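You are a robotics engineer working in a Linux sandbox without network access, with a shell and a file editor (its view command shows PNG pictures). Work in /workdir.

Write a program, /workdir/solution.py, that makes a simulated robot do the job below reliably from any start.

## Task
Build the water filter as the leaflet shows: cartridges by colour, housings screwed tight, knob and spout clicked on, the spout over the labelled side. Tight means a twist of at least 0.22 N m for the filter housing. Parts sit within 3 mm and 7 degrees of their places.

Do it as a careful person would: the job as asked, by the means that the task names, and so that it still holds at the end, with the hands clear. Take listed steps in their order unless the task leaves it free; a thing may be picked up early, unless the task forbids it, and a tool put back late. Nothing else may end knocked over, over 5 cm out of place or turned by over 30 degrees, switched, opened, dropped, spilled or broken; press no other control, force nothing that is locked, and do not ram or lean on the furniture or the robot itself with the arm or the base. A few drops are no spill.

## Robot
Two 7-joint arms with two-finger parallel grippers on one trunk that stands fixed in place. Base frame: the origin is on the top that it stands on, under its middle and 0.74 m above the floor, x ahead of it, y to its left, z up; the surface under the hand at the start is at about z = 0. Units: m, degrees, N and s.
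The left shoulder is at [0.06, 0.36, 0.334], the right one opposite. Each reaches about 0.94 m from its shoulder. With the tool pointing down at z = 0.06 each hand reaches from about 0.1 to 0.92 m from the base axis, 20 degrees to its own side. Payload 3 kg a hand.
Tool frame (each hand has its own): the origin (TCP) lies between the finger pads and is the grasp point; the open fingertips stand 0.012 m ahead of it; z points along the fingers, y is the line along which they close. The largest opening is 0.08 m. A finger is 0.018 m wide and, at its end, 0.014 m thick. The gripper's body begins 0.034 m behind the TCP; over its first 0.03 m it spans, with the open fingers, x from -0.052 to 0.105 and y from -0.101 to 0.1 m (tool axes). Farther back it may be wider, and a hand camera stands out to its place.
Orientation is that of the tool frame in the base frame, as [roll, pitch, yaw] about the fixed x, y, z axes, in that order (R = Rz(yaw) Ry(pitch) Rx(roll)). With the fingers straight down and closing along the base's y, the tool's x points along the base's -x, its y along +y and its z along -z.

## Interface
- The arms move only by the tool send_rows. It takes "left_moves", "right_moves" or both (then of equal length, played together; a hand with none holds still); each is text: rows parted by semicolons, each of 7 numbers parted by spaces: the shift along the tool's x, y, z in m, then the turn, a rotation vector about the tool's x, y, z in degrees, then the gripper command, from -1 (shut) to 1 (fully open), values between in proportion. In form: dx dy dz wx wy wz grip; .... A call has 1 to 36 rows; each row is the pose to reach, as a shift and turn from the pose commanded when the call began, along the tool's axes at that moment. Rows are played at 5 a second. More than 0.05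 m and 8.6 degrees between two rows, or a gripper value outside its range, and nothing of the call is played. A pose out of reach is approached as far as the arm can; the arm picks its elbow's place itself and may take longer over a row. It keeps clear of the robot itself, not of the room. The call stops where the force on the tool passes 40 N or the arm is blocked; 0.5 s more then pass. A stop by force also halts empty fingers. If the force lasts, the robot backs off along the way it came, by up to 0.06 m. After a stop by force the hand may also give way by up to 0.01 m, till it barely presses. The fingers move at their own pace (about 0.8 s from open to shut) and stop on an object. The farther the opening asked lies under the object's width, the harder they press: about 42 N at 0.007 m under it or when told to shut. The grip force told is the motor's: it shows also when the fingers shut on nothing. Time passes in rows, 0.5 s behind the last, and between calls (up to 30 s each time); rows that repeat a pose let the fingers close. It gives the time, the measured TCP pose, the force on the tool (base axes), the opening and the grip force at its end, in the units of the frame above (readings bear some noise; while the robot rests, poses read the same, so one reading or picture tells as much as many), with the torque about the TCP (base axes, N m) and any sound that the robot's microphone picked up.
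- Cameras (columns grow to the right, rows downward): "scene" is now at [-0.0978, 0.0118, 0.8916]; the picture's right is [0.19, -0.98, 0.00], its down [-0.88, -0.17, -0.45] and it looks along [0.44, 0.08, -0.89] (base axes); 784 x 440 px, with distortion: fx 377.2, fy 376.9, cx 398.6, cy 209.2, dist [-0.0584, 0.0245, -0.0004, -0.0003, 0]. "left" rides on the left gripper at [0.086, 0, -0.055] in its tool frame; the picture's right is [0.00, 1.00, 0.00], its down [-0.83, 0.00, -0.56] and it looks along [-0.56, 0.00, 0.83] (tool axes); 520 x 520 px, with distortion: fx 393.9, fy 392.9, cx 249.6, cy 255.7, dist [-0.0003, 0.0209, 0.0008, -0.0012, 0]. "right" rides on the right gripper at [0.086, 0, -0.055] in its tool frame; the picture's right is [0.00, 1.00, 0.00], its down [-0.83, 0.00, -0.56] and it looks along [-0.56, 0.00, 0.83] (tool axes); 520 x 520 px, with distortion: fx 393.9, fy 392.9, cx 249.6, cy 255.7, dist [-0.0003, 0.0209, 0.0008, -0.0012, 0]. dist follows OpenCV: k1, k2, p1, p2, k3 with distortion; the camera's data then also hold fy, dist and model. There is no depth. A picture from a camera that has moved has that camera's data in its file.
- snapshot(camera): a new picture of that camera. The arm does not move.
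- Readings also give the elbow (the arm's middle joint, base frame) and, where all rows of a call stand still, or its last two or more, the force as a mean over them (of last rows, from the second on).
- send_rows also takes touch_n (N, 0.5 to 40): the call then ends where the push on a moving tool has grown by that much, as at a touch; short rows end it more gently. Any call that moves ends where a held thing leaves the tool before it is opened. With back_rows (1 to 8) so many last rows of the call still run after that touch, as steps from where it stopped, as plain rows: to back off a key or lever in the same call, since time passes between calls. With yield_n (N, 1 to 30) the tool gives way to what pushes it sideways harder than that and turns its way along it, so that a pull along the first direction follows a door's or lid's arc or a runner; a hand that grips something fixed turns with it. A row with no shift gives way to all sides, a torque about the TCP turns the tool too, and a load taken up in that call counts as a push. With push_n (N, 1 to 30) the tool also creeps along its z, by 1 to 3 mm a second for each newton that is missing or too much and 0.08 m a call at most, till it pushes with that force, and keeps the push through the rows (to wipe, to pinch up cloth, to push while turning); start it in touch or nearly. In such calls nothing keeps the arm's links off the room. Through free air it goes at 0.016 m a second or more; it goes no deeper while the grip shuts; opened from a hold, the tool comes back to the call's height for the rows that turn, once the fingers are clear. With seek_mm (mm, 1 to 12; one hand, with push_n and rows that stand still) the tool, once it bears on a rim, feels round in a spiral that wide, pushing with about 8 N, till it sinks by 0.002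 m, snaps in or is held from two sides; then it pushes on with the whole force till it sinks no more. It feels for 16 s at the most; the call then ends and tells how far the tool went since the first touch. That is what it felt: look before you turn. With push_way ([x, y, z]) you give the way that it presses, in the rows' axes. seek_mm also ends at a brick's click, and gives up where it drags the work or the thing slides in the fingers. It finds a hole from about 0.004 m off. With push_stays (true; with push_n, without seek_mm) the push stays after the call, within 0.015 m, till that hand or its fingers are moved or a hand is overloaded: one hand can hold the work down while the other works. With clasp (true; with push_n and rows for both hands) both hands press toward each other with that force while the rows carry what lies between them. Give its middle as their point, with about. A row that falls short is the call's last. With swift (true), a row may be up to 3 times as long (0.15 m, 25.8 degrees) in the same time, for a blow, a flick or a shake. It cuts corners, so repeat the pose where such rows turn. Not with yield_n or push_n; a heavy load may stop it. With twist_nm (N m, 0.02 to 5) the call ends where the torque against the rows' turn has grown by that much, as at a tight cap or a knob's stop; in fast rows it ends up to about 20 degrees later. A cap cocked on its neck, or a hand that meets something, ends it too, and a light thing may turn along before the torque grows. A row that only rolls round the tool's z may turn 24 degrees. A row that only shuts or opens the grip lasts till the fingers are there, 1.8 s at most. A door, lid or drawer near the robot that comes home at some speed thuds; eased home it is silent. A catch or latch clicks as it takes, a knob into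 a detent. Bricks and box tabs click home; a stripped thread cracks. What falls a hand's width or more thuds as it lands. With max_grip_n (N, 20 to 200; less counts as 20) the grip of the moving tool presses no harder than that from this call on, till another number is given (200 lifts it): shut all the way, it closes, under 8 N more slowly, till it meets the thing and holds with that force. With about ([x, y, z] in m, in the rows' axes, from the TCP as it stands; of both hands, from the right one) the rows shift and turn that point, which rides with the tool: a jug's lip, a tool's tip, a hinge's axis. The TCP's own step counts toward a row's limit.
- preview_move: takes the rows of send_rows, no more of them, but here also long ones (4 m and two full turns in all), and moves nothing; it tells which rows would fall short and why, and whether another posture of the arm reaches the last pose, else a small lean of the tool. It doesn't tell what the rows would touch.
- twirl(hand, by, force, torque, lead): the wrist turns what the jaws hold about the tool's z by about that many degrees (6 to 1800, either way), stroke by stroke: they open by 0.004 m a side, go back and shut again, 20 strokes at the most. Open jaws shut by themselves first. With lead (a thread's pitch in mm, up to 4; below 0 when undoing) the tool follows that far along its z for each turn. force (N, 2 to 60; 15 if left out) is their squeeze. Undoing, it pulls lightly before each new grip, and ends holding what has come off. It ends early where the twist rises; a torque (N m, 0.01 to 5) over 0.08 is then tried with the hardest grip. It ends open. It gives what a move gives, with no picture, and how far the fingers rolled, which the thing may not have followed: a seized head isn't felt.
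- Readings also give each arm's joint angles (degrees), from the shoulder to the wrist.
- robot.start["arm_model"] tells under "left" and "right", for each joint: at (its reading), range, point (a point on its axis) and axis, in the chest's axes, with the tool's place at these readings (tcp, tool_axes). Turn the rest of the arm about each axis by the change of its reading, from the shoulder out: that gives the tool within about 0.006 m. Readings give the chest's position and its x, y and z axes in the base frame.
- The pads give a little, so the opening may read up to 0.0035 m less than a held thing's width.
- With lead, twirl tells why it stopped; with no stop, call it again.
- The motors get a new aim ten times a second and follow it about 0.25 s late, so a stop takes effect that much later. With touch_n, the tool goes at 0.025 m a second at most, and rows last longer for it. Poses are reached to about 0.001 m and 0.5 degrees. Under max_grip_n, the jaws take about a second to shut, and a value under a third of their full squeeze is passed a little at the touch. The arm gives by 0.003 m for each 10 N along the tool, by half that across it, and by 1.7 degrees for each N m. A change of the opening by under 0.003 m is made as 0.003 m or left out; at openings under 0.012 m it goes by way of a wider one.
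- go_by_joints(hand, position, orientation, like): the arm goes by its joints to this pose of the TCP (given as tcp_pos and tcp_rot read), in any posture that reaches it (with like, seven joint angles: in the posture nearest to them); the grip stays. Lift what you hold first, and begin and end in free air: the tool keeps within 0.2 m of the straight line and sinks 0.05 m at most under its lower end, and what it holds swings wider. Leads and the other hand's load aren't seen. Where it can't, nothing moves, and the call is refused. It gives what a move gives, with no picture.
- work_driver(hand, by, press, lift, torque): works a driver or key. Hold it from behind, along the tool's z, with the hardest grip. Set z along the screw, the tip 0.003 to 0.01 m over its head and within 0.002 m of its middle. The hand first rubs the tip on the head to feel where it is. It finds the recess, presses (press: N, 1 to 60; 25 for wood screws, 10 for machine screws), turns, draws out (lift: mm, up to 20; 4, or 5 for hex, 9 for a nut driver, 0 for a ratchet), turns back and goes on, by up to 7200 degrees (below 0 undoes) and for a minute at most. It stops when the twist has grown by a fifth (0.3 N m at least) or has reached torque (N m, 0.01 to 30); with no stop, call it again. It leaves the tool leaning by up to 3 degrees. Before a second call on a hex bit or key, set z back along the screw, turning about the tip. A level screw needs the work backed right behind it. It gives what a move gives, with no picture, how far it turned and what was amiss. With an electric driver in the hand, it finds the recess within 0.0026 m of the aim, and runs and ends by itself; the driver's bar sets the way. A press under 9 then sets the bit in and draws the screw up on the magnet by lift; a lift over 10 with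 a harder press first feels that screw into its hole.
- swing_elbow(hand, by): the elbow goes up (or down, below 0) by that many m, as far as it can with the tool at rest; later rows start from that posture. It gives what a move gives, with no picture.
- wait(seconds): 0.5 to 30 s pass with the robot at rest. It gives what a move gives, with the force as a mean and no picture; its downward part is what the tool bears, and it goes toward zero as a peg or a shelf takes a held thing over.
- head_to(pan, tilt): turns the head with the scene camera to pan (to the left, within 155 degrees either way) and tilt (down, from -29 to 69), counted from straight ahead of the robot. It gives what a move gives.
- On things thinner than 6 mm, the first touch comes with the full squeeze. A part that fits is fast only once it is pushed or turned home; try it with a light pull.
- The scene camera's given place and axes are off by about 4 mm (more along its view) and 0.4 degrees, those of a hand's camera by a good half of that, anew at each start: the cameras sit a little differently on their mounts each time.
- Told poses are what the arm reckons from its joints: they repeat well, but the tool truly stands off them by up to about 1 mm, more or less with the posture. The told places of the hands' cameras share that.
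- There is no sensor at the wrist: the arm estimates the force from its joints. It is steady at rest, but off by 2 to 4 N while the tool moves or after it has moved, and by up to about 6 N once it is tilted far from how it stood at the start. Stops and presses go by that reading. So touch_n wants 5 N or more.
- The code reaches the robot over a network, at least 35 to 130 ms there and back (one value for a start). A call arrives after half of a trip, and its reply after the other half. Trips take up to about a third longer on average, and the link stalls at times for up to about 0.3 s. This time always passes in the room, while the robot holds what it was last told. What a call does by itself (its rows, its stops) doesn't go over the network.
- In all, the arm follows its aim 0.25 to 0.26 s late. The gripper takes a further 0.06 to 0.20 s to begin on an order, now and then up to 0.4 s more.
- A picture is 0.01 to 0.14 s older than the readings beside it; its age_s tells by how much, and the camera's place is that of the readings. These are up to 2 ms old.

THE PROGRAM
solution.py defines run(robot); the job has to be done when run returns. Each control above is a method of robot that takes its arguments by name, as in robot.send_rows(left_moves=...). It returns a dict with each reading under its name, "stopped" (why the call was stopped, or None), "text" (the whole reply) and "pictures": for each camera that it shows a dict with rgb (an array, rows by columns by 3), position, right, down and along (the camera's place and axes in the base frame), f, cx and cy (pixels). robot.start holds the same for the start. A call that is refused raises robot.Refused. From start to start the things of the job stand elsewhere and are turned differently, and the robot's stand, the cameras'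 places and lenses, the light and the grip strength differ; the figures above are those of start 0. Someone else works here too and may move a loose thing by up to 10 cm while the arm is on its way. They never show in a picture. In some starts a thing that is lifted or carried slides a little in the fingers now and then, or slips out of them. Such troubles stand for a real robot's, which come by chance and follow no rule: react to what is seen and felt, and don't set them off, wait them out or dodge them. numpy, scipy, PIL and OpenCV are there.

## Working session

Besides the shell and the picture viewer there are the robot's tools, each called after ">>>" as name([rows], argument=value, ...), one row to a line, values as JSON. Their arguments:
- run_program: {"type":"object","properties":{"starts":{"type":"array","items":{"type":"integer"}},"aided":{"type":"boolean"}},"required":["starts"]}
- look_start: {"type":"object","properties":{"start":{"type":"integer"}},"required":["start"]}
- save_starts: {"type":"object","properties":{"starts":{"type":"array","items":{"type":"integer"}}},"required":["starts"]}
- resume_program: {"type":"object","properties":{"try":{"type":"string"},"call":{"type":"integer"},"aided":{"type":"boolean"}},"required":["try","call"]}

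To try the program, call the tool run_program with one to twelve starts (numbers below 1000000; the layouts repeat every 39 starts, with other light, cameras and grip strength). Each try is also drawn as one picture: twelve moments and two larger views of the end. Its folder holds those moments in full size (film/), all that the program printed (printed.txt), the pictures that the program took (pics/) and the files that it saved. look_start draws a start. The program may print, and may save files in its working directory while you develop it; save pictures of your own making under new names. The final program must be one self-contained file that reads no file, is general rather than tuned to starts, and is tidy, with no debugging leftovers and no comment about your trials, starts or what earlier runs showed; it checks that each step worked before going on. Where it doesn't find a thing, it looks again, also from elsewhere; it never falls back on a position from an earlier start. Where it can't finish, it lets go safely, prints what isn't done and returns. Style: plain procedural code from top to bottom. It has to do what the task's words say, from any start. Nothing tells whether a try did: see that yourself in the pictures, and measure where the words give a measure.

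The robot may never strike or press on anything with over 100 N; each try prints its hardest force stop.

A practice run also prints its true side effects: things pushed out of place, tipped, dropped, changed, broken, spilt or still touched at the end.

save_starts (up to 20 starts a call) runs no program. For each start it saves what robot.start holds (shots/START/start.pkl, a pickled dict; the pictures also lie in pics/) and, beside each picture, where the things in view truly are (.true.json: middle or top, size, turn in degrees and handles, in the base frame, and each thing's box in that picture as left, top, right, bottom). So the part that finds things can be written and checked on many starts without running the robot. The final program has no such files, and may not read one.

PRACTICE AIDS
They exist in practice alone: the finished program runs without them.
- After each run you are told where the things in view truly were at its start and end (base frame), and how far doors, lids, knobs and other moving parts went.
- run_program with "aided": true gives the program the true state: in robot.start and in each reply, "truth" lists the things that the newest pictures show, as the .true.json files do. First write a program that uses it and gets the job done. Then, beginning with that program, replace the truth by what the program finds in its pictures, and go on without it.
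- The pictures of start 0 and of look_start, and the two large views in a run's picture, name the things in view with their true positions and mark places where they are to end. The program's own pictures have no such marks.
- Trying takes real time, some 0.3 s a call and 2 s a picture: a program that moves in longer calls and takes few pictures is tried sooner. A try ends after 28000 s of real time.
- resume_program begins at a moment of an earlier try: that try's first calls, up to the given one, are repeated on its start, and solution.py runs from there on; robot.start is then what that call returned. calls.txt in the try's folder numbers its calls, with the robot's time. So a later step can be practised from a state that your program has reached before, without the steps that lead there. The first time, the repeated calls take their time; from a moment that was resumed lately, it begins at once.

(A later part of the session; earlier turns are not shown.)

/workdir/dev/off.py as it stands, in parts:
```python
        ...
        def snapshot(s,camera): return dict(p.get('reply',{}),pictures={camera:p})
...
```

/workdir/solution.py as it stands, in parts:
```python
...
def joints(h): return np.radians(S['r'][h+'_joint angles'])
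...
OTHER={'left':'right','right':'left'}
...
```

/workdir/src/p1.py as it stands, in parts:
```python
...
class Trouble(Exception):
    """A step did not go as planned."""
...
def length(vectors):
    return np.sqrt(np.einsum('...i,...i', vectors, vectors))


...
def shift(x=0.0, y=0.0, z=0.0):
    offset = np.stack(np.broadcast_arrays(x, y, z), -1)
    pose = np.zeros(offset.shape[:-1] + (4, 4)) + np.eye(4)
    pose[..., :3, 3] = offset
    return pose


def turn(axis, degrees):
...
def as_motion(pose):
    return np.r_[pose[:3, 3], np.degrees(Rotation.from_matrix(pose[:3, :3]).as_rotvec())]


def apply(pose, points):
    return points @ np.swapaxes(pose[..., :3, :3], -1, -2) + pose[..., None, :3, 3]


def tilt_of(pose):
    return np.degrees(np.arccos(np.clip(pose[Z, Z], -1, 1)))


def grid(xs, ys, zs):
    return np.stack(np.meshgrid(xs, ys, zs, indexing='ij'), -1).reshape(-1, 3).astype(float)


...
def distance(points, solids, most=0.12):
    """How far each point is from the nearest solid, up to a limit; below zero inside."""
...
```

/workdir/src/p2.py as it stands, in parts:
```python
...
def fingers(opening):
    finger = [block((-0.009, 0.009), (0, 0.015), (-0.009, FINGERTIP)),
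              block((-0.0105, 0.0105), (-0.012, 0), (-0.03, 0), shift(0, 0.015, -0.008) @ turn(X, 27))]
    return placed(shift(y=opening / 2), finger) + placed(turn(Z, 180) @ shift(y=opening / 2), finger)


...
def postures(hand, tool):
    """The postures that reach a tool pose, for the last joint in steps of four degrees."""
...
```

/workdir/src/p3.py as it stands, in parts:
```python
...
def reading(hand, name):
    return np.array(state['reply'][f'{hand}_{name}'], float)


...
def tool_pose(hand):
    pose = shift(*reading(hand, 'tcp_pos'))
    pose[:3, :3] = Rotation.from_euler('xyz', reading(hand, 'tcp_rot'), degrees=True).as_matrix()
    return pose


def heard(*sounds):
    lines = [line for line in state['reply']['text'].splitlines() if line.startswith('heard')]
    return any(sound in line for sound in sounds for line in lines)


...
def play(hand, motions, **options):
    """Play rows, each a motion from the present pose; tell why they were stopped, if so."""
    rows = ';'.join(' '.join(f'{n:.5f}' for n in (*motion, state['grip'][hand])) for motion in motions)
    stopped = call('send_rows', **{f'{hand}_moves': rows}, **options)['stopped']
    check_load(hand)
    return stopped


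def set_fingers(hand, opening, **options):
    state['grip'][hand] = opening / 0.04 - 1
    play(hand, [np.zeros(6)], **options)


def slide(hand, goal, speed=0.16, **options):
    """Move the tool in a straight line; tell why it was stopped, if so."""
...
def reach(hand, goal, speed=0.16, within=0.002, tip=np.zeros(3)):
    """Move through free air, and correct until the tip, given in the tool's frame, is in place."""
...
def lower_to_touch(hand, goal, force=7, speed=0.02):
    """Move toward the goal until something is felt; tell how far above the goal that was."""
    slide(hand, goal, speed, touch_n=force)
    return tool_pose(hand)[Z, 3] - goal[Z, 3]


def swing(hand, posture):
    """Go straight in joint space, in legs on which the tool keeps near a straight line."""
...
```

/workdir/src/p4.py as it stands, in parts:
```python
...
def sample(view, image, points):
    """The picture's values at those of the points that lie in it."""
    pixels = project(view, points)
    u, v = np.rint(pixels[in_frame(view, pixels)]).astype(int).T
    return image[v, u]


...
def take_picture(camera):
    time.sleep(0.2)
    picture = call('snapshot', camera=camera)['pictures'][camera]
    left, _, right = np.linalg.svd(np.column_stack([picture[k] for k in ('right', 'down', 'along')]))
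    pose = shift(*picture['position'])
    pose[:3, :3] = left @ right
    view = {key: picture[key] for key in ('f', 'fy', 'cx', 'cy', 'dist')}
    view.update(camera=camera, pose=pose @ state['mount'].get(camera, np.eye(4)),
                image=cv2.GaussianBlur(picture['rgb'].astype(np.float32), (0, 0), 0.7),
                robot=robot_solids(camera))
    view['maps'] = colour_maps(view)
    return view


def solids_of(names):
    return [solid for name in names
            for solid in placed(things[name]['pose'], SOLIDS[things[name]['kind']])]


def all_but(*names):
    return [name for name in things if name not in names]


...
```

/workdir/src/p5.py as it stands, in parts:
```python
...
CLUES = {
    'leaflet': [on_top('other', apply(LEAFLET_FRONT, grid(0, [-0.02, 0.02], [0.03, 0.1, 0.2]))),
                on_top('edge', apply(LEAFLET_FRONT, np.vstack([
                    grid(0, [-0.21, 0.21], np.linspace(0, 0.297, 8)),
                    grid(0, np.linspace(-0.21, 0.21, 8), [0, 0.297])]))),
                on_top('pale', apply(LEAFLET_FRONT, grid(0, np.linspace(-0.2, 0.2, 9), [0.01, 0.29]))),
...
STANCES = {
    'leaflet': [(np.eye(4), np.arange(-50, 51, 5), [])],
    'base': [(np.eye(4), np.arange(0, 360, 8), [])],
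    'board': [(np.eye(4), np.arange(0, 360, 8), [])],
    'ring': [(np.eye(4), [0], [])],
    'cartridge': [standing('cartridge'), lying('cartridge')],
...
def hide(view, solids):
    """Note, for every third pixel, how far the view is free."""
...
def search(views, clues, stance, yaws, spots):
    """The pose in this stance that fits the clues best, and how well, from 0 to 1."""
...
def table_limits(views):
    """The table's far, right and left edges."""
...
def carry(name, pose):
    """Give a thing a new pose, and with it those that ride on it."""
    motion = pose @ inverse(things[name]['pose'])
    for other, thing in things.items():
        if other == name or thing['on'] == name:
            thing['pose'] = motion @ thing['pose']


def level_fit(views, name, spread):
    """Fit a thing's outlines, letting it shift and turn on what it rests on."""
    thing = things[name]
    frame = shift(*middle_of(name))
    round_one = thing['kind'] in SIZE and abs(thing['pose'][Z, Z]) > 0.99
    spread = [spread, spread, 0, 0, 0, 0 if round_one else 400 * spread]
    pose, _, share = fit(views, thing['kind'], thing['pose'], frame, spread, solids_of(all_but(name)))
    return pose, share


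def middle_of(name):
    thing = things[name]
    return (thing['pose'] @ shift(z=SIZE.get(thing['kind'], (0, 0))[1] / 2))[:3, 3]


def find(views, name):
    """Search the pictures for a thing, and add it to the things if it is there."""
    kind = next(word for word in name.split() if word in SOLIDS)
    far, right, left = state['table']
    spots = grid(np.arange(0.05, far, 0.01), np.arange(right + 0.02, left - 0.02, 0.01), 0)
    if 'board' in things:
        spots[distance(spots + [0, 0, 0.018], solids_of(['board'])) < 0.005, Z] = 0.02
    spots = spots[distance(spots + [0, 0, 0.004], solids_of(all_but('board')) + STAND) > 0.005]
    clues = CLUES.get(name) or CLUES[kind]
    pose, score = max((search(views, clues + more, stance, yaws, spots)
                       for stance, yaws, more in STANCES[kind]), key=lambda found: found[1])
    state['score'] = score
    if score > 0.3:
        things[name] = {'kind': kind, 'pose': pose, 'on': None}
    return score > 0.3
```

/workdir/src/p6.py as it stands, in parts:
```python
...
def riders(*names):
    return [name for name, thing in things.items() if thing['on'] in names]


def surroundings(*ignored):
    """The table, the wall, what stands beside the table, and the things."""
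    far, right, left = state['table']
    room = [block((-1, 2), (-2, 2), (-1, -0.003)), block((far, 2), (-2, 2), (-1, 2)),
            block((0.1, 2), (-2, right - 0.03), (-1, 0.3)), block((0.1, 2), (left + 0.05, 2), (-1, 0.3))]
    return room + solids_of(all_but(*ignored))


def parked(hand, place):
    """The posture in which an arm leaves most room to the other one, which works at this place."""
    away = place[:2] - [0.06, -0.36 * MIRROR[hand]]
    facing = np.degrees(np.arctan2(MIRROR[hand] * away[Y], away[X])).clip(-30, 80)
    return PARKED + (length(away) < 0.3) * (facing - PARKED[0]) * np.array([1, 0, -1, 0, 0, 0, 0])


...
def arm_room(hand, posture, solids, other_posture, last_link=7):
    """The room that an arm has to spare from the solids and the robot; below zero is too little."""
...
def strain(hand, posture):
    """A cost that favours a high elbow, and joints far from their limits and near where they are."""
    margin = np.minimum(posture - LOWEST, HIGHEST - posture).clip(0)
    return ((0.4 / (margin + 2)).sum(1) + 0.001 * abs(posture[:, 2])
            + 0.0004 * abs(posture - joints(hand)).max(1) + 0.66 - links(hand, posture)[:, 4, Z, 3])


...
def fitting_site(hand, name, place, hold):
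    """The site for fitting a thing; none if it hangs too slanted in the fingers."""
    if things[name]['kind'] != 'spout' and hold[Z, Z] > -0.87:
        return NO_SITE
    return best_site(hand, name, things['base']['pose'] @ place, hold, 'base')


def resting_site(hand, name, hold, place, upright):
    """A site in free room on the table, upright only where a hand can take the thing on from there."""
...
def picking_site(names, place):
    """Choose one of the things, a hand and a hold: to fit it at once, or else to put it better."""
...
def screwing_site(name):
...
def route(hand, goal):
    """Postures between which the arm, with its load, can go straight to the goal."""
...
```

```bash
cd /workdir; python3 - <<'E'
import re
p=open('src/p5.py').read()
old=p[p.index("def find(views, name):"):]
new='''def kind_of(name):
    return next(word for word in name.split() if word in SOLIDS)


def clues_of(name):
    return CLUES.get(name) or CLUES[kind_of(name)]


def find(views, name):
    """Search the pictures for a thing, and add it to the things if it is there."""
    far, right, left = state['table']
    spots = grid(np.arange(0.05, far, 0.01), np.arange(right + 0.02, left - 0.02, 0.01), 0)
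    if 'board' in things:
        spots[distance(spots + [0, 0, 0.01], solids_of(['board'])) < 0.005, Z] = 0.02
    spots = spots[distance(spots + [0, 0, 0.004], solids_of(all_but('board')) + STAND) > 0.005]
    pose, score = max((search(views, clues_of(name) + more, stance, yaws, spots)
                       for stance, yaws, more in STANCES[kind_of(name)]), key=lambda found: found[1])
    note('find', name, score)
    if score > 0.45:
        things[name] = {'kind': kind_of(name), 'pose': pose, 'on': 'board' if pose[Z, 3] == 0.02 else None}
    return name in things
'''
p=p.replace(old,new)
old=p[p.index("def level_fit("):p.index("def middle_of")]
new='''def level_fit(views, name, spread):
    """Fit a thing's outlines, letting it shift and turn on what it rests on, or lie end for end."""
    kind, pose = things[name]['kind'], things[name]['pose']
    frame, upright = shift(*middle_of(name)), abs(pose[Z, Z]) > 0.9
    spread = [spread, spread, 0, 0, 0, 0 if kind in SIZE and upright else 400 * spread]
    poses = [pose]
    if kind == 'housing':
        poses.append(pose @ shift(z=SIZE[kind][1]) @ turn(Y, 180))
    fits = [fit(views, kind, pose, frame, spread, solids_of(all_but(name))) for pose in poses]
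    note('fit', name, fits)
    return max(fits, key=lambda found: found[2])[::2]


'''
p=p.replace(old,new)
open('src/p5.py','w').write(p)
E
cat > src/p7.py <<'E'


# ---------------------------------------------------------------------------------- looking round

LOOSE = ['leaflet', 'housing 1', 'housing 2', 'housing 3', 'blue cartridge', 'black cartridge',
         'beige cartridge', 'knob', 'board', 'ring 1', 'ring 2', 'ring 3', 'spout']


def travel(hand, posture):
    if abs(joints(hand) - posture).max() > 3:
        for waypoint in route(hand, posture):
            swing(hand, waypoint)


def locate(views, name, spread):
    """Measure a thing near where it is expected."""
    pose, share = level_fit(views, name, spread)
    if share < 0.3:
        raise Trouble(f'the {name} is not where it was')
    carry(name, pose)


def find_all(views):
    """Find the base and all that is neither fitted nor held; tell what is missing."""
    held = [state['load']['name']] if state['load'] else []
    kept = riders('base') + held
    hand_views = [view for view in views if view['camera'] != 'scene']
    for name in all_but('base', *kept):
        del things[name]
    for view in views:
        view.pop('free', None)
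        hide(view, view['robot'] + solids_of(held))
    state['table'] = table_limits(views)
    if 'base' not in things and not find(views, 'base'):
        return ['base']
    locate(hand_views, 'base', 0.006)
    base = things['base']['pose']
    for view in views:
        if view['camera'] == 'scene':
            view['pose'] = view['pose'] @ fit([view], 'base', base, base, np.zeros(6), solids_of(kept),
                                              [0.003, 0.003, 0.004, 0.4, 0.4, 0.4])[1]
        del view['free']
        hide(view, view['robot'] + solids_of(things))
    for name in LOOSE:
        if name == 'spout' and name not in things and 'board' in things:
            things[name] = {'kind': name, 'pose': things['board']['pose'] @ SPOUT_ON_BOARD, 'on': 'board'}
        if name not in things and find(views, name):
            carry(name, level_fit(views, name, 0.003)[0])
            if name != 'board':
                for view in views:
                    hide(view, solids_of([name]))
    return [name for name in LOOSE if name not in things]


def survey():
    """Look over the table from above, and from the sides while something is missing."""
    for hand in HANDS:
        travel(hand, OVERHEAD)
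    views = [take_picture(camera) for camera in (*HANDS, 'scene')]
    missing = find_all(views)
    for posture, hand in itertools.product(ASIDE, HANDS):
        if missing:
            travel(OTHER[hand], PARKED)
            travel(hand, posture)
            views += [take_picture(hand)]
            missing = find_all(views)
    note('survey', missing)


def calibrate(hand):
    """Find how a hand's camera sits on its mount, from pictures of the base taken all round."""
    middle, views = things['base']['pose'][:3, 3], []
    travel(OTHER[hand], PARKED)
    for quarter, height in enumerate((0.3, 0.24, 0.3, 0.24)):
        tools = (shift(*middle) @ turn(Z, 90 * quarter + np.array([0, 25, -25]))
                 @ shift(0.67 * height - 0.073, 0, height) @ turn(X, 180))
        found = np.vstack([postures(hand, tool) for tool in tools])
        if len(found):
            found = found[arm_room(hand, found, surroundings(), PARKED) > 0.015]
        if len(found):
            travel(hand, found[strain(hand, found).argmin()])
            views.append(take_picture(hand))
    base = things['base']['pose']
    _, mount, share = fit(views, 'base', base, base, [0.004, 0.004, 0, 0, 0, 1], solids_of(all_but('base')),
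                          [0.002, 0.002, 0.0025, 0.25, 0.25, 0.25])
    note('mount', hand, len(views), share, as_motion(mount))
    if share > 0.4:
        state['mount'][hand] = mount
    return views


def read_labels(views):
    """The colours of the labels, neck by neck."""
    def likeness(colour, x):
        label = apply(things['base']['pose'], grid(np.linspace(x - 0.01, x + 0.01, 5), -0.036, 0.036))
        return sum(sample(view, view['maps'][colour], label).sum() for view in views)

    return max(itertools.permutations(COLOURS), key=lambda order: sum(map(likeness, order, NECKS)))
E
cat > src/p8.py <<'E'


# ---------------------------------------------------------------------------------- handling

WIDTHS = {'ring': (0.003, 0.008), 'cartridge': (0.032, 0.04), 'housing': (0.048, 0.06),
          'knob': (0.022, 0.03), 'spout': (0.006, 0.013)}


def go_to(site):
    hand = site['hand']
    travel(OTHER[hand], parked(OTHER[hand], site['pose'][:3, 3]))
    travel(hand, site['above'])
    state['ceiling'][hand] = tool_pose(hand)[Z, 3]


def at_height(pose, z):
    return shift(z=z - pose[Z, 3]) @ pose


def rise(hand):
    """Go straight up to where the hand came down from."""
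    if tool_pose(hand)[Z, 3] < state['ceiling'][hand] - 0.005:
        if slide(hand, at_height(tool_pose(hand), state['ceiling'][hand]), 0.1):
            raise Trouble('the hand met something on its way up')
    state['ceiling'][hand] = 0


def come_down(hand, goal, height, tip=np.zeros(3)):
    """Go sideways till over the goal, then straight down to this height over it."""
    reach(hand, at_height(goal, tool_pose(hand)[Z, 3]), tip=tip)
    if tool_pose(hand)[Z, 3] > goal[Z, 3] + height + 0.003:
        reach(hand, shift(z=height) @ goal, 0.08, tip=tip)


def pick(site):
    """Take a thing, after measuring it from above and from close by."""
    hand, name = site['hand'], site['name']
    kind = things[name]['kind']
    set_fingers(hand, OPENING[kind])
    go_to(site)
    views = [take_picture(hand)]
    if kind == 'spout' and things[name]['on']:
        locate(views, 'board', 0.004)
    locate(views, name, 0.005)
    if length(apply(things[name]['pose'], SKINS[kind]) - apply(site['pose'], SKINS[kind])).max() > 0.007:
        return rise(hand)
    come_down(hand, things[name]['pose'] @ site['grip'], 0.05)
    locate([take_picture(hand)], name, 0.002)
    goal = things[name]['pose'] @ site['grip']
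    come_down(hand, goal, 0.05)
    slide(hand, shift(z=0.003) @ goal, 0.025, touch_n=8)
    note('down', hand, goal)
    if tool_pose(hand)[Z, 3] > goal[Z, 3] + 0.006:
        raise Trouble(f'the fingers met something over the {name}')
    lower_to_touch(hand, goal, 8)
    set_fingers(hand, 0, max_grip_n=20 if kind == 'ring' else 200)
    gap = reading(hand, 'finger_gap')
    note('grip', hand, name)
    if not WIDTHS[kind][0] < gap < WIDTHS[kind][1]:
        set_fingers(hand, OPENING[kind])
        raise Trouble(f'the fingers missed the {name}')
    state['load'] = {'hand': hand, 'name': name, 'gap': gap, 'hold': site['hold']}
    if kind == 'spout' and things[name]['on']:
        plug = things[name]['pose'] @ shift(z=0.01)
        upright = plug @ turn(Y, -3.5) @ inverse(plug) @ tool_pose(hand)
        slide(hand, upright, 0.015)
        slide(hand, shift(z=0.03) @ upright, 0.03)
    things[name]['on'] = None
    rise(hand)


def measure_load(view):
    """See how the thing sits in the fingers."""
    load = state['load']
    name, tool = load['name'], tool_pose(load['hand'])
    pose, _, share = fit([view], things[name]['kind'], tool @ load['hold'], tool,
                         [0.002, 0.0005, 0.002, 0.5, 3, 0.5], solids_of(all_but(name)))
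    note('hold', name, pose, share)
    if share > 0.3:
        load['hold'], things[name]['pose'] = inverse(tool) @ pose, pose


def bring(site, place, height):
    """Carry the load to this height over its place on the base; gives the tool's goal."""
    hand, load = site['hand'], state['load']
    go_to(site)
    for spread in (0.005, 0.002):
        view = take_picture(hand)
        measure_load(view)
        locate([view], 'base', spread)
        goal = things['base']['pose'] @ place @ site['grip'] @ site['hold'] @ inverse(load['hold'])
        come_down(hand, goal, height, load['hold'][:3, 3])
    return goal


def let_go(hand, opening):
    state['load'] = None
    set_fingers(hand, opening)


def put_down(site):
    """Set the load down on the table."""
    hand, name = site['hand'], site['name']
    go_to(site)
    measure_load(take_picture(hand))
    goal = site['pose'] @ site['grip'] @ site['hold'] @ inverse(state['load']['hold'])
    come_down(hand, goal, 0.015)
    lower_to_touch(hand, shift(z=-0.006) @ goal, 5)
    let_go(hand, OPENING[things[name]['kind']])
    things[name]['pose'] = site['pose']
    rise(hand)


def settle(hand, goal, within):
    """Lower the load into its seat, feeling round for it if it lands on a rim."""
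    high = lower_to_touch(hand, shift(z=-0.003) @ goal) - 0.003
    note('touch', hand, high)
    if high > within:
        play(hand, [np.zeros(6)] * 4, push_n=8, seek_mm=4, push_way=(-tool_pose(hand)[Z, :3]).tolist())
        note('seek', hand, 0)
        high = lower_to_touch(hand, at_height(tool_pose(hand), goal[Z, 3] - 0.003)) - 0.003
        note('touch', hand, high)
    if high > within:
        raise Trouble('the part does not go into its seat')


def click(hand, goal):
    """Push the load home till it snaps."""
    lower_to_touch(hand, goal)
    note('touch', hand, tool_pose(hand)[Z, 3] - goal[Z, 3])
    way = (-tool_pose(hand)[Z, :3]).tolist()
    for options in ({}, {'seek_mm': 4}, {}):
        play(hand, [np.zeros(6)] * 8, push_n=30, push_way=way, **options)
        note('push', hand, tool_pose(hand)[Z, 3] - goal[Z, 3])
        if heard('snap', 'click'):
            break
    else:
        raise Trouble('the part does not click home')
    play(hand, [np.zeros(6)] * 4, push_n=3, push_way=way)


def fit_part(site, place):
    """Fit the load at its place on the base."""
    hand, name = site['hand'], site['name']
    kind = things[name]['kind']
    goal = bring(site, place, 0.032)
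    note('over', hand, name, place)
    if kind == 'ring':
        come_down(hand, goal, 0.019, state['load']['hold'][:3, 3])
    elif kind == 'cartridge':
        settle(hand, goal, 0.003)
    elif kind == 'housing':
        settle(hand, shift(z=0.009) @ goal, 0.003)
    else:
        click(hand, goal)
    let_go(hand, 0.012 if kind == 'ring' else OPENING[kind])
    things[name].update(pose=things['base']['pose'] @ place, on='base')
    rise(hand)
    note('fitted', hand, name, place)


def mount(names, place):
    """Fit one of these things, by way of the table if it has to be taken in another way."""
    for _ in range(6):
        load = state['load']
        if not load:
            site = picking_site([name for name in names if name in things and things[name]['on'] != 'base'], place)
            if site is NO_SITE:
                raise Trouble('no hand can take the part')
            pick(site)
            continue
        hand, name, hold = load['hand'], load['name'], load['hold']
        site = fitting_site(hand, name, place, hold)
        if site['cost'] < np.inf:
            fit_part(site, place)
            return name
        site = resting_site(hand, name, hold, place, True)
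        if site is NO_SITE:
            site = resting_site(hand, name, hold, place, False)
        if site is NO_SITE:
            raise Trouble(f'there is no room to put the {name} down')
        put_down(site)
    raise Trouble('the part could not be brought to its place')


def twist(hand, axis, degrees, step, lead=0.0, **options):
    """Turn the tool about an upright axis, clockwise from above; tell how far it went."""
    start = tool_pose(hand)
    up, point = start[Z, :3], (inverse(start) @ axis)[:3, 3]
    angles = np.linspace(0, degrees, int(np.ceil(abs(degrees) / step)) + 1)[1:37]
    point = point - up * (point @ up)
    stopped = play(hand, [np.r_[-up * lead * a / 360, -up * a] for a in angles], about=point.tolist(), **options)
    done = -as_motion(tool_pose(hand) @ inverse(start))[5]
    return (done + 40 * np.sign(degrees)) % (360 * np.sign(degrees)) - 40 * np.sign(degrees), stopped


def screw(name):
    """Screw a housing down until it is tight."""
    site = screwing_site(name)
    if site['cost'] == np.inf:
        raise Trouble(f'no hand can turn the {name}')
    hand, housing = site['hand'], things[name]
    set_fingers(hand, OPENING['housing'])
    go_to(site)
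    locate([take_picture(hand)], 'base', 0.004)
    turned = housing.setdefault('turned', 0)
    step = 24 if site['hold'][Z, Z] < -0.99 else 8
    span = min(site['back'] + site['ahead'], 315, 36 * step)

    def grip_pose():
        return shift(z=0.009 - 0.003 * housing['turned'] / 360) @ housing['pose'] @ site['grip']

    come_down(hand, grip_pose(), 0.03)
    if slide(hand, grip_pose(), 0.025, touch_n=8):
        raise Trouble(f'the fingers met something over the {name}')
    back = min(site['back'], span)
    first = grip_pose() @ inverse(site['grip']) @ turn(Z, back) @ site['grip']
    while housing['turned'] < 1500:
        twist(hand, housing['pose'], -back, step)
        reach(hand, at_height(first, grip_pose()[Z, 3]), within=0.001)
        set_fingers(hand, 0, max_grip_n=25)
        back = 0
        while back < span - 10:
            fast = 1020 - housing['turned']
            done, stopped = twist(hand, housing['pose'], min(span - back, fast if fast > 10 else 72),
                                  step if fast > 10 else 2, 0.003, twist_nm=0.7 if fast > 10 else 0.45)
            back, housing['turned'] = back + done, housing['turned'] + done
            note('twist', hand, name, done, stopped)
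            if stopped:
                call('wait', seconds=0.5)
                note('twist', hand, name, 0, 'rest')
                break
        set_fingers(hand, OPENING['housing'])
        note('twist', hand, name, 0, 'open')
        if stopped and housing['turned'] > 1000:
            return rise(hand)
    raise Trouble(f'the {name} does not get tight')


# ---------------------------------------------------------------------------------- the job

def recover():
    for hand in HANDS:
        rise(hand)
    survey()


def persist(step, *arguments):
    """Try a step until it works, looking afresh after each trouble."""
    for attempt in range(2):
        state['whim'] = 0.15 * attempt
        try:
            if attempt:
                recover()
            return step(*arguments)
        except (Trouble, state['robot'].Refused) as trouble:
            print(f'Trouble: {trouble}')
    raise Trouble('it keeps failing')


def prepare():
    for hand in HANDS:
        slide(hand, at_height(tool_pose(hand), 0.43))
    call('head_to', pan=0, tilt=63)
    survey()
    colours = read_labels([view for hand in HANDS for view in calibrate(hand)])
    survey()
    return colours


def run(robot):
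    things.clear()
    state.update(robot=robot, reply=robot.start, grip=dict.fromkeys(HANDS, 1.0), load=None, wood={}, mount={},
                 ceiling=dict.fromkeys(HANDS, 0), random=np.random.default_rng(0), table=(1, -1, 1), whim=0)
    colours = prepare()
    note('colours', colours)
    for x in NECKS:
        persist(mount, ['ring 1', 'ring 2', 'ring 3'], shift(x, 0, 0.036))
    for x, colour in zip(NECKS, colours):
        persist(mount, [f'{colour} cartridge'], shift(x, 0, 0.037))
    for x in NECKS:
        persist(screw, persist(mount, ['housing 1', 'housing 2', 'housing 3'], shift(x, 0, 0.042)))
    persist(mount, ['knob'], shift(STEM, 0, 0.045))
    persist(mount, ['spout'], shift(SOCKET, 0, 0.042) @ turn(Z, -90))
    for hand in HANDS:
        travel(hand, PARKED)
E
cat > dev/hooks.py <<'E'


# ================= dev hooks
import pickle, copy, traceback
np.set_printoptions(precision=4, suppress=True, linewidth=220)
LOG = []; DEV = {'calls': 0, 'truth': [], 'pic': 0}
KEY = {'leaflet': 'leaflet', 'base': 'filter base', 'board': 'board', 'ring': 'sealing ring', 'housing': 'housing', 'knob': 'knob', 'spout': 'spout', 'beige cartridge': 'sediment', 'black cartridge': 'carbon', 'blue cartridge': 'mineral'}
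def log(*a):
    open('log.txt', 'a').write('%d t%.0f ' % (DEV['calls'], state['reply']['time']) + ' '.join(str(x) for x in a) + '\n')
def mm(v): return '[' + ' '.join('%.1f' % (1000 * x) for x in v) + ']'
def true_of(name, pose):
    kind = kind_of(name); c = (pose @ shift(z=SIZE.get(kind, (0, 0))[1] / 2))[:3, 3]
    if kind == 'spout': c = (pose @ shift(0.033, 0, 0.0825))[:3, 3]
    t = min([t for t in DEV['truth'] if KEY.get(name, KEY.get(kind)) in t['name']], key=lambda t: np.linalg.norm(c - t['centre']), default=None)
    return c, t
def err(name, pose):
    c, t = true_of(name, pose)
    if t is None: return '?'
    yaw = np.degrees(np.arctan2(pose[1, 0], pose[0, 0])) if tilt_of(pose) < 45 else np.degrees(np.arctan2(pose[1, 2], pose[0, 2]))
    return 'err' + mm(c - t['centre']) + ' yaw %.1f/%s tilt %.1f/%s' % (yaw, t['yaw'], tilt_of(pose), t['tilt'])
_call = call
def call(control, **a):
    DEV['calls'] += 1
    r = _call(control, **a)
    if control == 'snapshot':
        DEV['truth'] = r.get('truth') or []
        p = dict(r['pictures'][a['camera']]); p['png'] = cv2.imencode('.png', p.pop('rgb'))[1]
        pickle.dump(dict(p, truth=r.get('truth'), reply={k: v for k, v in r.items() if k not in ('pictures', 'truth')}, cam=a['camera'], things=things,
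                         state={k: v for k, v in state.items() if k not in ('robot', 'reply')}), open('c%04d.pkl' % DEV['calls'], 'wb'))
    extra = [l[:200] for l in r['text'].split('\n') if l and not l.startswith(('time', 'left_', 'right_', 'chest', 'head pan', 'left joint', 'right joint', 'stops so'))]
    if extra and control != 'snapshot': log('   >>', control, extra)
    return r
def feel(h):
    r = state['reply']; return 'z %.4f F %s M %s gap %s %s' % (r[h + '_tcp_pos'][2], r[h + '_ft_force'], r[h + '_moment'], r[h + '_finger_gap'], r[h + '_grip_force'])
def note(what, *a):
    if what == 'find': log(what, a[0], '%.2f' % a[1])
    elif what == 'fit': log(what, a[0], *['| %.2f %s' % (f[2], err(a[0], f[0])) for f in a[1]])
    elif what == 'hold': log(what, a[0], '%.2f' % a[2], err(a[0], a[1]), 'change', as_motion(inverse(tool_pose(state['load']['hand'])) @ a[1] @ inverse(state['load']['hold'])))
    elif what == 'down': log(what, mm(tool_pose(a[0])[:3, 3] - a[1][:3, 3]), feel(a[0]))
    elif what in ('grip', 'touch', 'seek', 'push'): log(what, a[0], a[1] if isinstance(a[1], str) else '%.1f' % (1000 * a[1]), feel(a[0]))
    elif what == 'twist': log(what, '%.0f' % a[2], 'sum %.0f' % things[a[1]]['turned'], a[3], feel(a[0]), joints(a[0]).round())
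    elif what in ('over', 'fitted'):
        if 'truth' in state['robot'].start:
            call('snapshot', camera=a[0]); c, t = true_of(a[1], things[a[1]]['pose']); b = true_of('base', things['base']['pose'])[1]
            if t and b:
                B = shift(*b['centre'][:2]) @ things['base']['pose'] @ inverse(things['base']['pose']) @ turn(Z, np.degrees(np.arctan2(things['base']['pose'][1, 0], things['base']['pose'][0, 0])))
                log(what, a[1], 'true offset', mm(np.array(t['centre']) - true_of(a[1], B @ a[2])[0]), 'tilt', t['tilt'], 'yaw', t['yaw'])
    else: log(what, *a)
_go_to = go_to
def go_to(site):
    log('SITE', site['hand'], site['name'], 'cost %.2f' % site['cost'], 'lean %d' % np.degrees(np.arctan2(site['hold'][0, 2], -site['hold'][2, 2])), site['pose'][:3, 3], site['above'].round(), site['back'], site['ahead']); _go_to(site)
_print = print
def print(*a): log('PRINT', *a); _print(*a)
_run = run
def run(robot):
    try: _run(robot)
    except Exception: print(traceback.format_exc()[-900:])
    _print('calls', DEV['calls'], 'time', state['reply']['time'], 'cpu', round(time.process_time()))
E
cat > dev/mk.sh <<'E'
cd /workdir; cat src/p*.py dev/hooks.py $1 > solution.py; python3 -m py_compile solution.py; python3 -m pyflakes solution.py 2>/dev/null | grep -v redefinition
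E
sh dev/mk.sh
```

```text
(no output)
```

>>> run_program(starts=[0,1,3,4], aided=true)

```text
start 0: the program crashed; ended at 9 s after 6 calls; force stops 0; side effects: none; picture: runs/020_start0/film.png
truly, at the start (base frame, m): filter base middle [0.235, 0.089, 0.032], turned -90.0 degrees; sealing ring middle [0.405, 0.164, 0.023], turned -92.0 degrees; sediment cartridge middle [0.229, 0.328, 0.056], turned 25.0 degrees; sealing ring middle [0.402, 0.077, 0.023], turned -92.0 degrees; carbon cartridge middle [0.504, 0.51, 0.056], turned -62.0 degrees; sealing ring middle [0.399, -0.01, 0.023], turned -92.0 degrees; mineral cartridge middle [0.318, 0.302, 0.056], turned -173.0 degrees; filter housing middle [0.206, -0.163, 0.028], turned -161.0 degrees; filter housing middle [0.224, -0.274, 0.028], turned -3.0 degrees; filter housing middle [0.386, -0.236, 0.028], turned 41.0 degrees; valve knob middle [0.333, 0.248, 0.01], turned 173.0 degrees; filter spout middle [0.405, -0.108, 0.095], turned -2.0 degrees; filter leaflet middle [0.589, 0.115, 0.133], turned -89.0 degrees; ribbed parts board middle [0.401, 0.054, 0.016], turned -92.0 degrees
truly, at the end (base frame, m): filter base middle [0.235, 0.089, 0.032], turned -90.0 degrees; sealing ring middle [0.405, 0.164, 0.023], turned -92.0 degrees; sediment cartridge middle [0.229, 0.328, 0.056], turned 25.0 degrees; sealing ring middle [0.402, 0.077, 0.023], turned -92.0 degrees; carbon cartridge middle [0.504, 0.51, 0.056], turned -62.0 degrees; sealing ring middle [0.399, -0.01, 0.023], turned -92.0 degrees; mineral cartridge middle [0.318, 0.302, 0.056], turned -173.0 degrees; filter housing middle [0.206, -0.163, 0.028], turned -161.0 degrees; filter housing middle [0.224,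 -0.274, 0.028], turned -3.0 degrees; filter housing middle [0.386, -0.236, 0.028], turned 41.0 degrees; valve knob middle [0.333, 0.248, 0.01], turned 173.0 degrees; filter spout middle [0.405, -0.108, 0.095], turned -2.0 degrees
Traceback (most recent call last):
  File "solution.py", line 1493, in run
    try: _run(robot)
         ~~~~^^^^^^^
  File "solution.py", line 1426, in run
    colours = prepare()
  File "solution.py", line 1416, in prepare
    survey()
    ~~~~~~^^
  File "solution.py", line 1112, in survey
    views = [take_picture(camera) for camera in (*HANDS, 'scene')]
             ~~~~~~~~~~~~^^^^^^^^
  File "solution.py", line 480, in take_picture
    robot=robot_solids(camera))
          ~~~~~~~~~~~~^^^^^^^^
  File "solution.py", line 466, in robot_solids
    for centre, r in zip(arm_balls(hand, joints(hand))[shown], BALL_RADIUS[shown])]
                                         ~~~~~~^^^^^^
  File "solution.py", line 330, in joints
    return reading(hand, 'joint angles')
  File "solution.py", line 326, in reading
    return np.array(state['reply'][f'{hand}_{name}'], float)
                    ~~~~~~~~~~~~~~^^^^^^^^^^^^^^^^^^
KeyError: 'left_joint angles'

During handling of the above exception, another exception occurred:

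Traceback (most recent call last):
  File "solution.py", line 1494, in run
    except Exception: print(traceback.format_exc()[-900:])
                      ~~~~~^^^^^^^^^^^^^^^^^^^^^^^^^^^^^^^
  File "solution.py", line 1490, in print
    def print(*a): log('PRINT', *a); _print(*a)
                   ~~~^^^^^^^^^^^^^
  File "solution.py", line 1446, in log
    open('log.txt', 'a').write('%d t%.0f ' % (DEV['calls'], state['reply']['time']) + ' '.join(str(x) for x in a) + '\n')
                                                            ~~~~~~~~~~~~~~^^^^^^^^
KeyError: 'time'

start 1: the program crashed; ended at 8 s after 6 calls; force stops 0; side effects: none; picture: runs/020_start1/film.png
truly, at the start (base frame, m): filter base middle [0.259, 0.166, 0.032], turned 60.0 degrees; sealing ring middle [0.479, 0.281, 0.023], turned -96.0 degrees; sediment cartridge middle [0.263, 0.5, 0.056], turned -56.0 degrees; sealing ring middle [0.469, 0.194, 0.023], turned -96.0 degrees; carbon cartridge middle [0.383, 0.573, 0.056], turned -84.0 degrees; sealing ring middle [0.46, 0.108, 0.023], turned -96.0 degrees; mineral cartridge middle [0.285, 0.42, 0.056], turned 175.0 degrees; filter housing middle [0.195, -0.162, 0.028], turned 27.0 degrees; filter housing middle [0.325, -0.353, 0.028], turned 88.0 degrees; filter housing middle [0.454, -0.152, 0.028], turned 96.0 degrees; valve knob middle [0.408, 0.452, 0.01], turned 0.0 degrees; filter spout middle [0.459, 0.009, 0.095], turned -6.0 degrees; filter leaflet middle [0.659, 0.163, 0.133], turned -94.0 degrees; ribbed parts board middle [0.467, 0.171, 0.016], turned -96.0 degrees
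truly, at the end (base frame, m): filter base middle [0.259, 0.166, 0.032], turned 60.0 degrees; sealing ring middle [0.479, 0.281, 0.023], turned -96.0 degrees; sediment cartridge middle [0.263, 0.5, 0.056], turned -56.0 degrees; sealing ring middle [0.469, 0.194, 0.023], turned -96.0 degrees; carbon cartridge middle [0.383, 0.573, 0.056], turned -84.0 degrees; sealing ring middle [0.46, 0.108, 0.023], turned -96.0 degrees; mineral cartridge middle [0.285, 0.42, 0.056], turned 175.0 degrees; filter housing middle [0.195, -0.162, 0.028], turned 27.0 degrees; filter housing middle [0.325, -0.353, 0.028], turned 88.0 degrees; filter housing middle [0.454, -0.152, 0.028], turned 96.0 degrees; valve knob middle [0.408, 0.452, 0.01], turned 0.0 degrees; filter spout middle [0.459, 0.009, 0.095], turned -6.0 degrees; milk pan middle [0.44, -0.66, 0.189], turned -170.0 degrees
Traceback (most recent call last):
  File "solution.py", line 1493, in run
    try: _run(robot)
         ~~~~^^^^^^^
  File "solution.py", line 1426, in run
    colours = prepare()
  File "solution.py", line 1416, in prepare
    survey()
    ~~~~~~^^
  File "solution.py", line 1112, in survey
    views = [take_picture(camera) for camera in (*HANDS, 'scene')]
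             ~~~~~~~~~~~~^^^^^^^^
  File "solution.py", line 480, in take_picture
    robot=robot_solids(camera))
          ~~~~~~~~~~~~^^^^^^^^
  File "solution.py", line 466, in robot_solids
    for centre, r in zip(arm_balls(hand, joints(hand))[shown], BALL_RADIUS[shown])]
                                         ~~~~~~^^^^^^
  File "solution.py", line 330, in joints
    return reading(hand, 'joint angles')
  File "solution.py", line 326, in reading
    return np.array(state['reply'][f'{hand}_{name}'], float)
                    ~~~~~~~~~~~~~~^^^^^^^^^^^^^^^^^^
KeyError: 'left_joint angles'

During handling of the above exception, another exception occurred:

Traceback (most recent call last):
  File "solution.py", line 1494, in run
    except Exception: print(traceback.format_exc()[-900:])
                      ~~~~~^^^^^^^^^^^^^^^^^^^^^^^^^^^^^^^
  File "solution.py", line 1490, in print
    def print(*a): log('PRINT', *a); _print(*a)
                   ~~~^^^^^^^^^^^^^
  File "solution.py", line 1446, in log
    open('log.txt', 'a').write('%d t%.0f ' % (DEV['calls'], state['reply']['time']) + ' '.join(str(x) for x in a) + '\n')
                                                            ~~~~~~~~~~~~~~^^^^^^^^
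KeyError: 'time'

start 3: the program crashed; ended at 8 s after 6 calls; force stops 0; side effects: none; picture: runs/020_start3/film.png
truly, at the start (base frame, m): filter base middle [0.237, 0.048, 0.032], turned -68.0 degrees; sealing ring middle [0.469, 0.202, 0.023], turned -88.0 degrees; sediment cartridge middle [0.209, 0.295, 0.056], turned 176.0 degrees; sealing ring middle [0.473, 0.115, 0.023], turned -88.0 degrees; carbon cartridge middle [0.338, 0.438, 0.056], turned -149.0 degrees; sealing ring middle [0.476, 0.028, 0.023], turned -88.0 degrees; mineral cartridge middle [0.397, 0.327, 0.056], turned -157.0 degrees; filter housing middle [0.245, -0.288, 0.028], turned 99.0 degrees; filter housing middle [0.424, -0.365, 0.028], turned -123.0 degrees; filter housing middle [0.506, -0.221, 0.028], turned -23.0 degrees; valve knob middle [0.443, 0.394, 0.01], turned 73.0 degrees; filter spout middle [0.49, -0.069, 0.095], turned 2.0 degrees; filter leaflet middle [0.664, 0.079, 0.133], turned -90.0 degrees; ribbed parts board middle [0.474, 0.092, 0.016], turned -88.0 degrees
truly, at the end (base frame, m): filter base middle [0.237, 0.048, 0.032], turned -68.0 degrees; sealing ring middle [0.469, 0.202, 0.023], turned -88.0 degrees; sediment cartridge middle [0.209, 0.295, 0.056], turned 176.0 degrees; sealing ring middle [0.473, 0.115, 0.023], turned -88.0 degrees; carbon cartridge middle [0.338, 0.438, 0.056], turned -149.0 degrees; sealing ring middle [0.476, 0.028, 0.023], turned -88.0 degrees; mineral cartridge middle [0.397, 0.327, 0.056], turned -157.0 degrees; filter housing middle [0.245, -0.288, 0.028], turned 99.0 degrees; filter housing middle [0.424, -0.365, 0.028], turned -123.0 degrees; filter housing middle [0.506, -0.221, 0.028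], turned -23.0 degrees; valve knob middle [0.443, 0.394, 0.01], turned 73.0 degrees; filter spout middle [0.49, -0.069, 0.095], turned 2.0 degrees
Traceback (most recent call last):
  File "solution.py", line 1493, in run
    try: _run(robot)
         ~~~~^^^^^^^
  File "solution.py", line 1426, in run
    colours = prepare()
  File "solution.py", line 1416, in prepare
    survey()
    ~~~~~~^^
  File "solution.py", line 1112, in survey
    views = [take_picture(camera) for camera in (*HANDS, 'scene')]
             ~~~~~~~~~~~~^^^^^^^^
  File "solution.py", line 480, in take_picture
    robot=robot_solids(camera))
          ~~~~~~~~~~~~^^^^^^^^
  File "solution.py", line 466, in robot_solids
    for centre, r in zip(arm_balls(hand, joints(hand))[shown], BALL_RADIUS[shown])]
                                         ~~~~~~^^^^^^
  File "solution.py", line 330, in joints
    return reading(hand, 'joint angles')
  File "solution.py", line 326, in reading
    return np.array(state['reply'][f'{hand}_{name}'], float)
                    ~~~~~~~~~~~~~~^^^^^^^^^^^^^^^^^^
KeyError: 'left_joint angles'

During handling of the above exception, another exception occurred:

Traceback (most recent call last):
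  File "solution.py", line 1494, in run
    except Exception: print(traceback.format_exc()[-900:])
                      ~~~~~^^^^^^^^^^^^^^^^^^^^^^^^^^^^^^^
  File "solution.py", line 1490, in print
    def print(*a): log('PRINT', *a); _print(*a)
                   ~~~^^^^^^^^^^^^^
  File "solution.py", line 1446, in log
    open('log.txt', 'a').write('%d t%.0f ' % (DEV['calls'], state['reply']['time']) + ' '.join(str(x) for x in a) + '\n')
                                                            ~~~~~~~~~~~~~~^^^^^^^^
KeyError: 'time'

start 4: the program crashed; ended at 8 s after 6 calls; force stops 0; side effects: none; picture: runs/020_start4/film.png
truly, at the start (base frame, m): filter base middle [0.297, -0.097, 0.032], turned 95.0 degrees; sealing ring middle [0.475, 0.078, 0.023], turned -99.0 degrees; sediment cartridge middle [0.202, 0.229, 0.056], turned -81.0 degrees; sealing ring middle [0.461, -0.007, 0.023], turned -99.0 degrees; carbon cartridge middle [0.238, 0.37, 0.056], turned 96.0 degrees; sealing ring middle [0.447, -0.093, 0.023], turned -99.0 degrees; mineral cartridge middle [0.259, 0.19, 0.056], turned -87.0 degrees; filter housing middle [0.274, -0.319, 0.028], turned 106.0 degrees; filter housing middle [0.415, -0.467, 0.028], turned 150.0 degrees; filter housing middle [0.517, -0.296, 0.028], turned 103.0 degrees; valve knob middle [0.509, 0.159, 0.01], turned -27.0 degrees; filter spout middle [0.441, -0.192, 0.095], turned -9.0 degrees; filter leaflet middle [0.647, 0.009, 0.133], turned -88.0 degrees; ribbed parts board middle [0.457, -0.03, 0.016], turned -99.0 degrees
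truly, at the end (base frame, m): filter base middle [0.297, -0.097, 0.032], turned 95.0 degrees; sealing ring middle [0.475, 0.078, 0.023], turned -99.0 degrees; sediment cartridge middle [0.202, 0.229, 0.056], turned -81.0 degrees; sealing ring middle [0.461, -0.007, 0.023], turned -99.0 degrees; carbon cartridge middle [0.238, 0.37, 0.056], turned 96.0 degrees; sealing ring middle [0.447, -0.093, 0.023], turned -99.0 degrees; mineral cartridge middle [0.259, 0.19, 0.056], turned -87.0 degrees; filter housing middle [0.274, -0.319, 0.028], turned 106.0 degrees; filter housing middle [0.415, -0.467, 0.028], turned 150.0 degrees; filter housing middle [0.517, -0.296, 0.028], turned 103.0 degrees; valve knob middle [0.509, 0.159, 0.01], turned -27.0 degrees; filter spout middle [0.441, -0.192, 0.095], turned -9.0 degrees
Traceback (most recent call last):
  File "solution.py", line 1493, in run
    try: _run(robot)
         ~~~~^^^^^^^
  File "solution.py", line 1426, in run
    colours = prepare()
  File "solution.py", line 1416, in prepare
    survey()
    ~~~~~~^^
  File "solution.py", line 1112, in survey
    views = [take_picture(camera) for camera in (*HANDS, 'scene')]
             ~~~~~~~~~~~~^^^^^^^^
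  File "solution.py", line 480, in take_picture
    robot=robot_solids(camera))
          ~~~~~~~~~~~~^^^^^^^^
  File "solution.py", line 466, in robot_solids
    for centre, r in zip(arm_balls(hand, joints(hand))[shown], BALL_RADIUS[shown])]
                                         ~~~~~~^^^^^^
  File "solution.py", line 330, in joints
    return reading(hand, 'joint angles')
  File "solution.py", line 326, in reading
    return np.array(state['reply'][f'{hand}_{name}'], float)
                    ~~~~~~~~~~~~~~^^^^^^^^^^^^^^^^^^
KeyError: 'left_joint angles'

During handling of the above exception, another exception occurred:

Traceback (most recent call last):
  File "solution.py", line 1494, in run
    except Exception: print(traceback.format_exc()[-900:])
                      ~~~~~^^^^^^^^^^^^^^^^^^^^^^^^^^^^^^^
  File "solution.py", line 1490, in print
    def print(*a): log('PRINT', *a); _print(*a)
                   ~~~^^^^^^^^^^^^^
  File "solution.py", line 1446, in log
    open('log.txt', 'a').write('%d t%.0f ' % (DEV['calls'], state['reply']['time']) + ' '.join(str(x) for x in a) + '\n')
                                                            ~~~~~~~~~~~~~~^^^^^^^^
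KeyError: 'time'
```

```bash
cd /workdir; python3 - <<'E'
p=open('src/p4.py').read()
p=p.replace("picture = call('snapshot', camera=camera)['pictures'][camera]","picture = state['robot'].snapshot(camera=camera)['pictures'][camera]")
open('src/p4.py','w').write(p)
p=open('src/p8.py').read()
p=p.replace("def mount(","def install(").replace("persist(mount,","persist(install,")
open('src/p8.py','w').write(p)
p=open('dev/hooks.py').read()
a=p.index("_call = call"); b=p.index("def feel")
p=p[:a]+'''class Spy:
    def __init__(s, robot): s.r = robot; s.start = robot.start; s.Refused = robot.Refused
    def __getattr__(s, control):
        def go(**a):
            DEV['calls'] += 1
            r = getattr(s.r, control)(**a)
            if control == 'snapshot':
                DEV['truth'] = r.get('truth') or []
                p = dict(r['pictures'][a['camera']]); p['png'] = cv2.imencode('.png', p.pop('rgb'))[1]
                pickle.dump(dict(p, truth=r.get('truth'), reply={k: v for k, v in state['reply'].items() if k not in ('pictures', 'truth')}, cam=a['camera'], things=things,
                                 state={k: v for k, v in state.items() if k not in ('robot', 'reply')}), open('c%04d.pkl' % DEV['calls'], 'wb'))
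            else:
                extra = [l[:200] for l in r['text'].split('\\n') if l and not l.startswith(('time', 'left_', 'right_', 'chest', 'head pan', 'left joint', 'right joint', 'stops so'))]
                if extra: log('   >>', control, extra)
            return r
        return go
'''+p[b:]
p=p.replace("call('snapshot', camera=a[0]);","state['robot'].snapshot(camera=a[0]);").replace("try: _run(robot)","try: _run(Spy(robot))").replace("[-900:]","[-600:]")
open('dev/hooks.py','w').write(p)
E
sh dev/mk.sh
```

```text
(no output)
```

>>> run_program(starts=[0,4], aided=true)

```text
start 0: the program ran to its end; ended at 469 s after 273 calls; force stops 0; side effects: none; picture: runs/021_start0/film.png
truly, at the start (base frame, m): filter base middle [0.235, 0.089, 0.032], turned -90.0 degrees; sealing ring middle [0.405, 0.164, 0.023], turned -92.0 degrees; sediment cartridge middle [0.229, 0.328, 0.056], turned 25.0 degrees; sealing ring middle [0.402, 0.077, 0.023], turned -92.0 degrees; carbon cartridge middle [0.504, 0.51, 0.056], turned -62.0 degrees; sealing ring middle [0.399, -0.01, 0.023], turned -92.0 degrees; mineral cartridge middle [0.318, 0.302, 0.056], turned -173.0 degrees; filter housing middle [0.206, -0.163, 0.028], turned -161.0 degrees; filter housing middle [0.224, -0.274, 0.028], turned -3.0 degrees; filter housing middle [0.386, -0.236, 0.028], turned 41.0 degrees; valve knob middle [0.333, 0.248, 0.01], turned 173.0 degrees; filter spout middle [0.405, -0.108, 0.095], turned -2.0 degrees; filter leaflet middle [0.589, 0.115, 0.133], turned -89.0 degrees; ribbed parts board middle [0.401, 0.054, 0.016], turned -92.0 degrees
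truly, at the end (base frame, m): filter base middle [0.235, 0.089, 0.032], turned -90.0 degrees; sealing ring middle [0.234, 0.223, 0.04], turned 16.0 degrees; sediment cartridge middle [0.234, 0.224, 0.093], turned 25.0 degrees; sealing ring middle [0.235, 0.139, 0.04], turned -93.0 degrees; carbon cartridge middle [0.234, 0.139, 0.093], turned -61.0 degrees; sealing ring middle [0.234, 0.054, 0.04], turned -72.0 degrees; mineral cartridge middle [0.236, 0.054, 0.093], turned -142.0 degrees; filter housing middle [0.234, 0.224, 0.107], turned -19.0 degrees; filter housing middle [0.224, -0.274, 0.028], turned -3.0 degrees; filter housing middle [0.352, -0.185, 0.028], turned 139.0 degrees; valve knob middle [0.333, 0.248, 0.01], turned 173.0 degrees; filter spout middle [0.405, -0.108, 0.095], turned -2.0 degrees
solution.py:1163: UserWarning: Gimbal lock detected. Setting third angle to zero since it is not possible to uniquely determine all angles.
  travel(hand, site['above'])
Trouble: the housing 1 is not where it was
^^^^^^^^^^^^^^^^^^^^^^^^^^^^^^^^^^^^^^^^^^^^^^^^
  File "solution.py", line 1405, in persist
    recover()
    ~~~~~~~^^
  File "solution.py", line 1396, in recover
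    survey()
    ~~~~~~^^
  File "solution.py", line 1113, in survey
    missing = find_all(views)
  File "solution.py", line 1100, in find_all
    if name not in things and find(views, name):
                              ~~~~^^^^^^^^^^^^^
  File "solution.py", line 792, in find
    for stance, yaws, more in STANCES[kind_of(name)]), key=lambda found: found[1])
                              ~~~~~~~^^^^^^^^^^^^^^^
KeyError: 'spout'

calls 273 time 468.0 cpu 68

start 4: the program ran to its end; ended at 800 s after 464 calls; force stops 1, the hardest at 40 N; side effects: wf knob is still touched; picture: runs/021_start4/film.png
truly, at the start (base frame, m): filter base middle [0.297, -0.097, 0.032], turned 95.0 degrees; sealing ring middle [0.475, 0.078, 0.023], turned -99.0 degrees; sediment cartridge middle [0.202, 0.229, 0.056], turned -81.0 degrees; sealing ring middle [0.461, -0.007, 0.023], turned -99.0 degrees; carbon cartridge middle [0.238, 0.37, 0.056], turned 96.0 degrees; sealing ring middle [0.447, -0.093, 0.023], turned -99.0 degrees; mineral cartridge middle [0.259, 0.19, 0.056], turned -87.0 degrees; filter housing middle [0.274, -0.319, 0.028], turned 106.0 degrees; filter housing middle [0.415, -0.467, 0.028], turned 150.0 degrees; filter housing middle [0.517, -0.296, 0.028], turned 103.0 degrees; valve knob middle [0.509, 0.159, 0.01], turned -27.0 degrees; filter spout middle [0.441, -0.192, 0.095], turned -9.0 degrees; filter leaflet middle [0.647, 0.009, 0.133], turned -88.0 degrees; ribbed parts board middle [0.457, -0.03, 0.016], turned -99.0 degrees
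truly, at the end (base frame, m): filter base middle [0.297, -0.097, 0.032], turned 95.0 degrees; sediment cartridge middle [0.309, -0.232, 0.093], turned 179.0 degrees; carbon cartridge middle [0.302, -0.147, 0.093], turned -138.0 degrees; sealing ring middle [0.309, -0.232, 0.04], turned -91.0 degrees; mineral cartridge middle [0.294, -0.062, 0.093], turned -82.0 degrees; filter housing middle [0.294, -0.062, 0.107], turned 20.0 degrees; filter housing middle [0.309, -0.231, 0.107], turned -170.0 degrees; filter housing middle [0.301, -0.147, 0.107], turned -30.0 degrees; valve knob middle [0.379, 0.36, 0.468], turned -107.0 degrees; filter spout middle [0.441, -0.192, 0.095], turned -9.0 degrees
solution.py:1163: UserWarning: Gimbal lock detected. Setting third angle to zero since it is not possible to uniquely determine all angles.
  travel(hand, site['above'])
Trouble: the part does not click home
~~~~~~^^^^^^^^^^^^^^^^^^^^^^^^^^^^^^^^^^^^^^^^^^
  File "solution.py", line 1405, in persist
    recover()
    ~~~~~~~^^
  File "solution.py", line 1396, in recover
    survey()
    ~~~~~~^^
  File "solution.py", line 1113, in survey
    missing = find_all(views)
  File "solution.py", line 1100, in find_all
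    if name not in things and find(views, name):
                              ~~~~^^^^^^^^^^^^^
  File "solution.py", line 792, in find
    for stance, yaws, more in STANCES[kind_of(name)]), key=lambda found: found[1])
                              ~~~~~~~^^^^^^^^^^^^^^^
KeyError: 'spout'

calls 464 time 798.5 cpu 77
```

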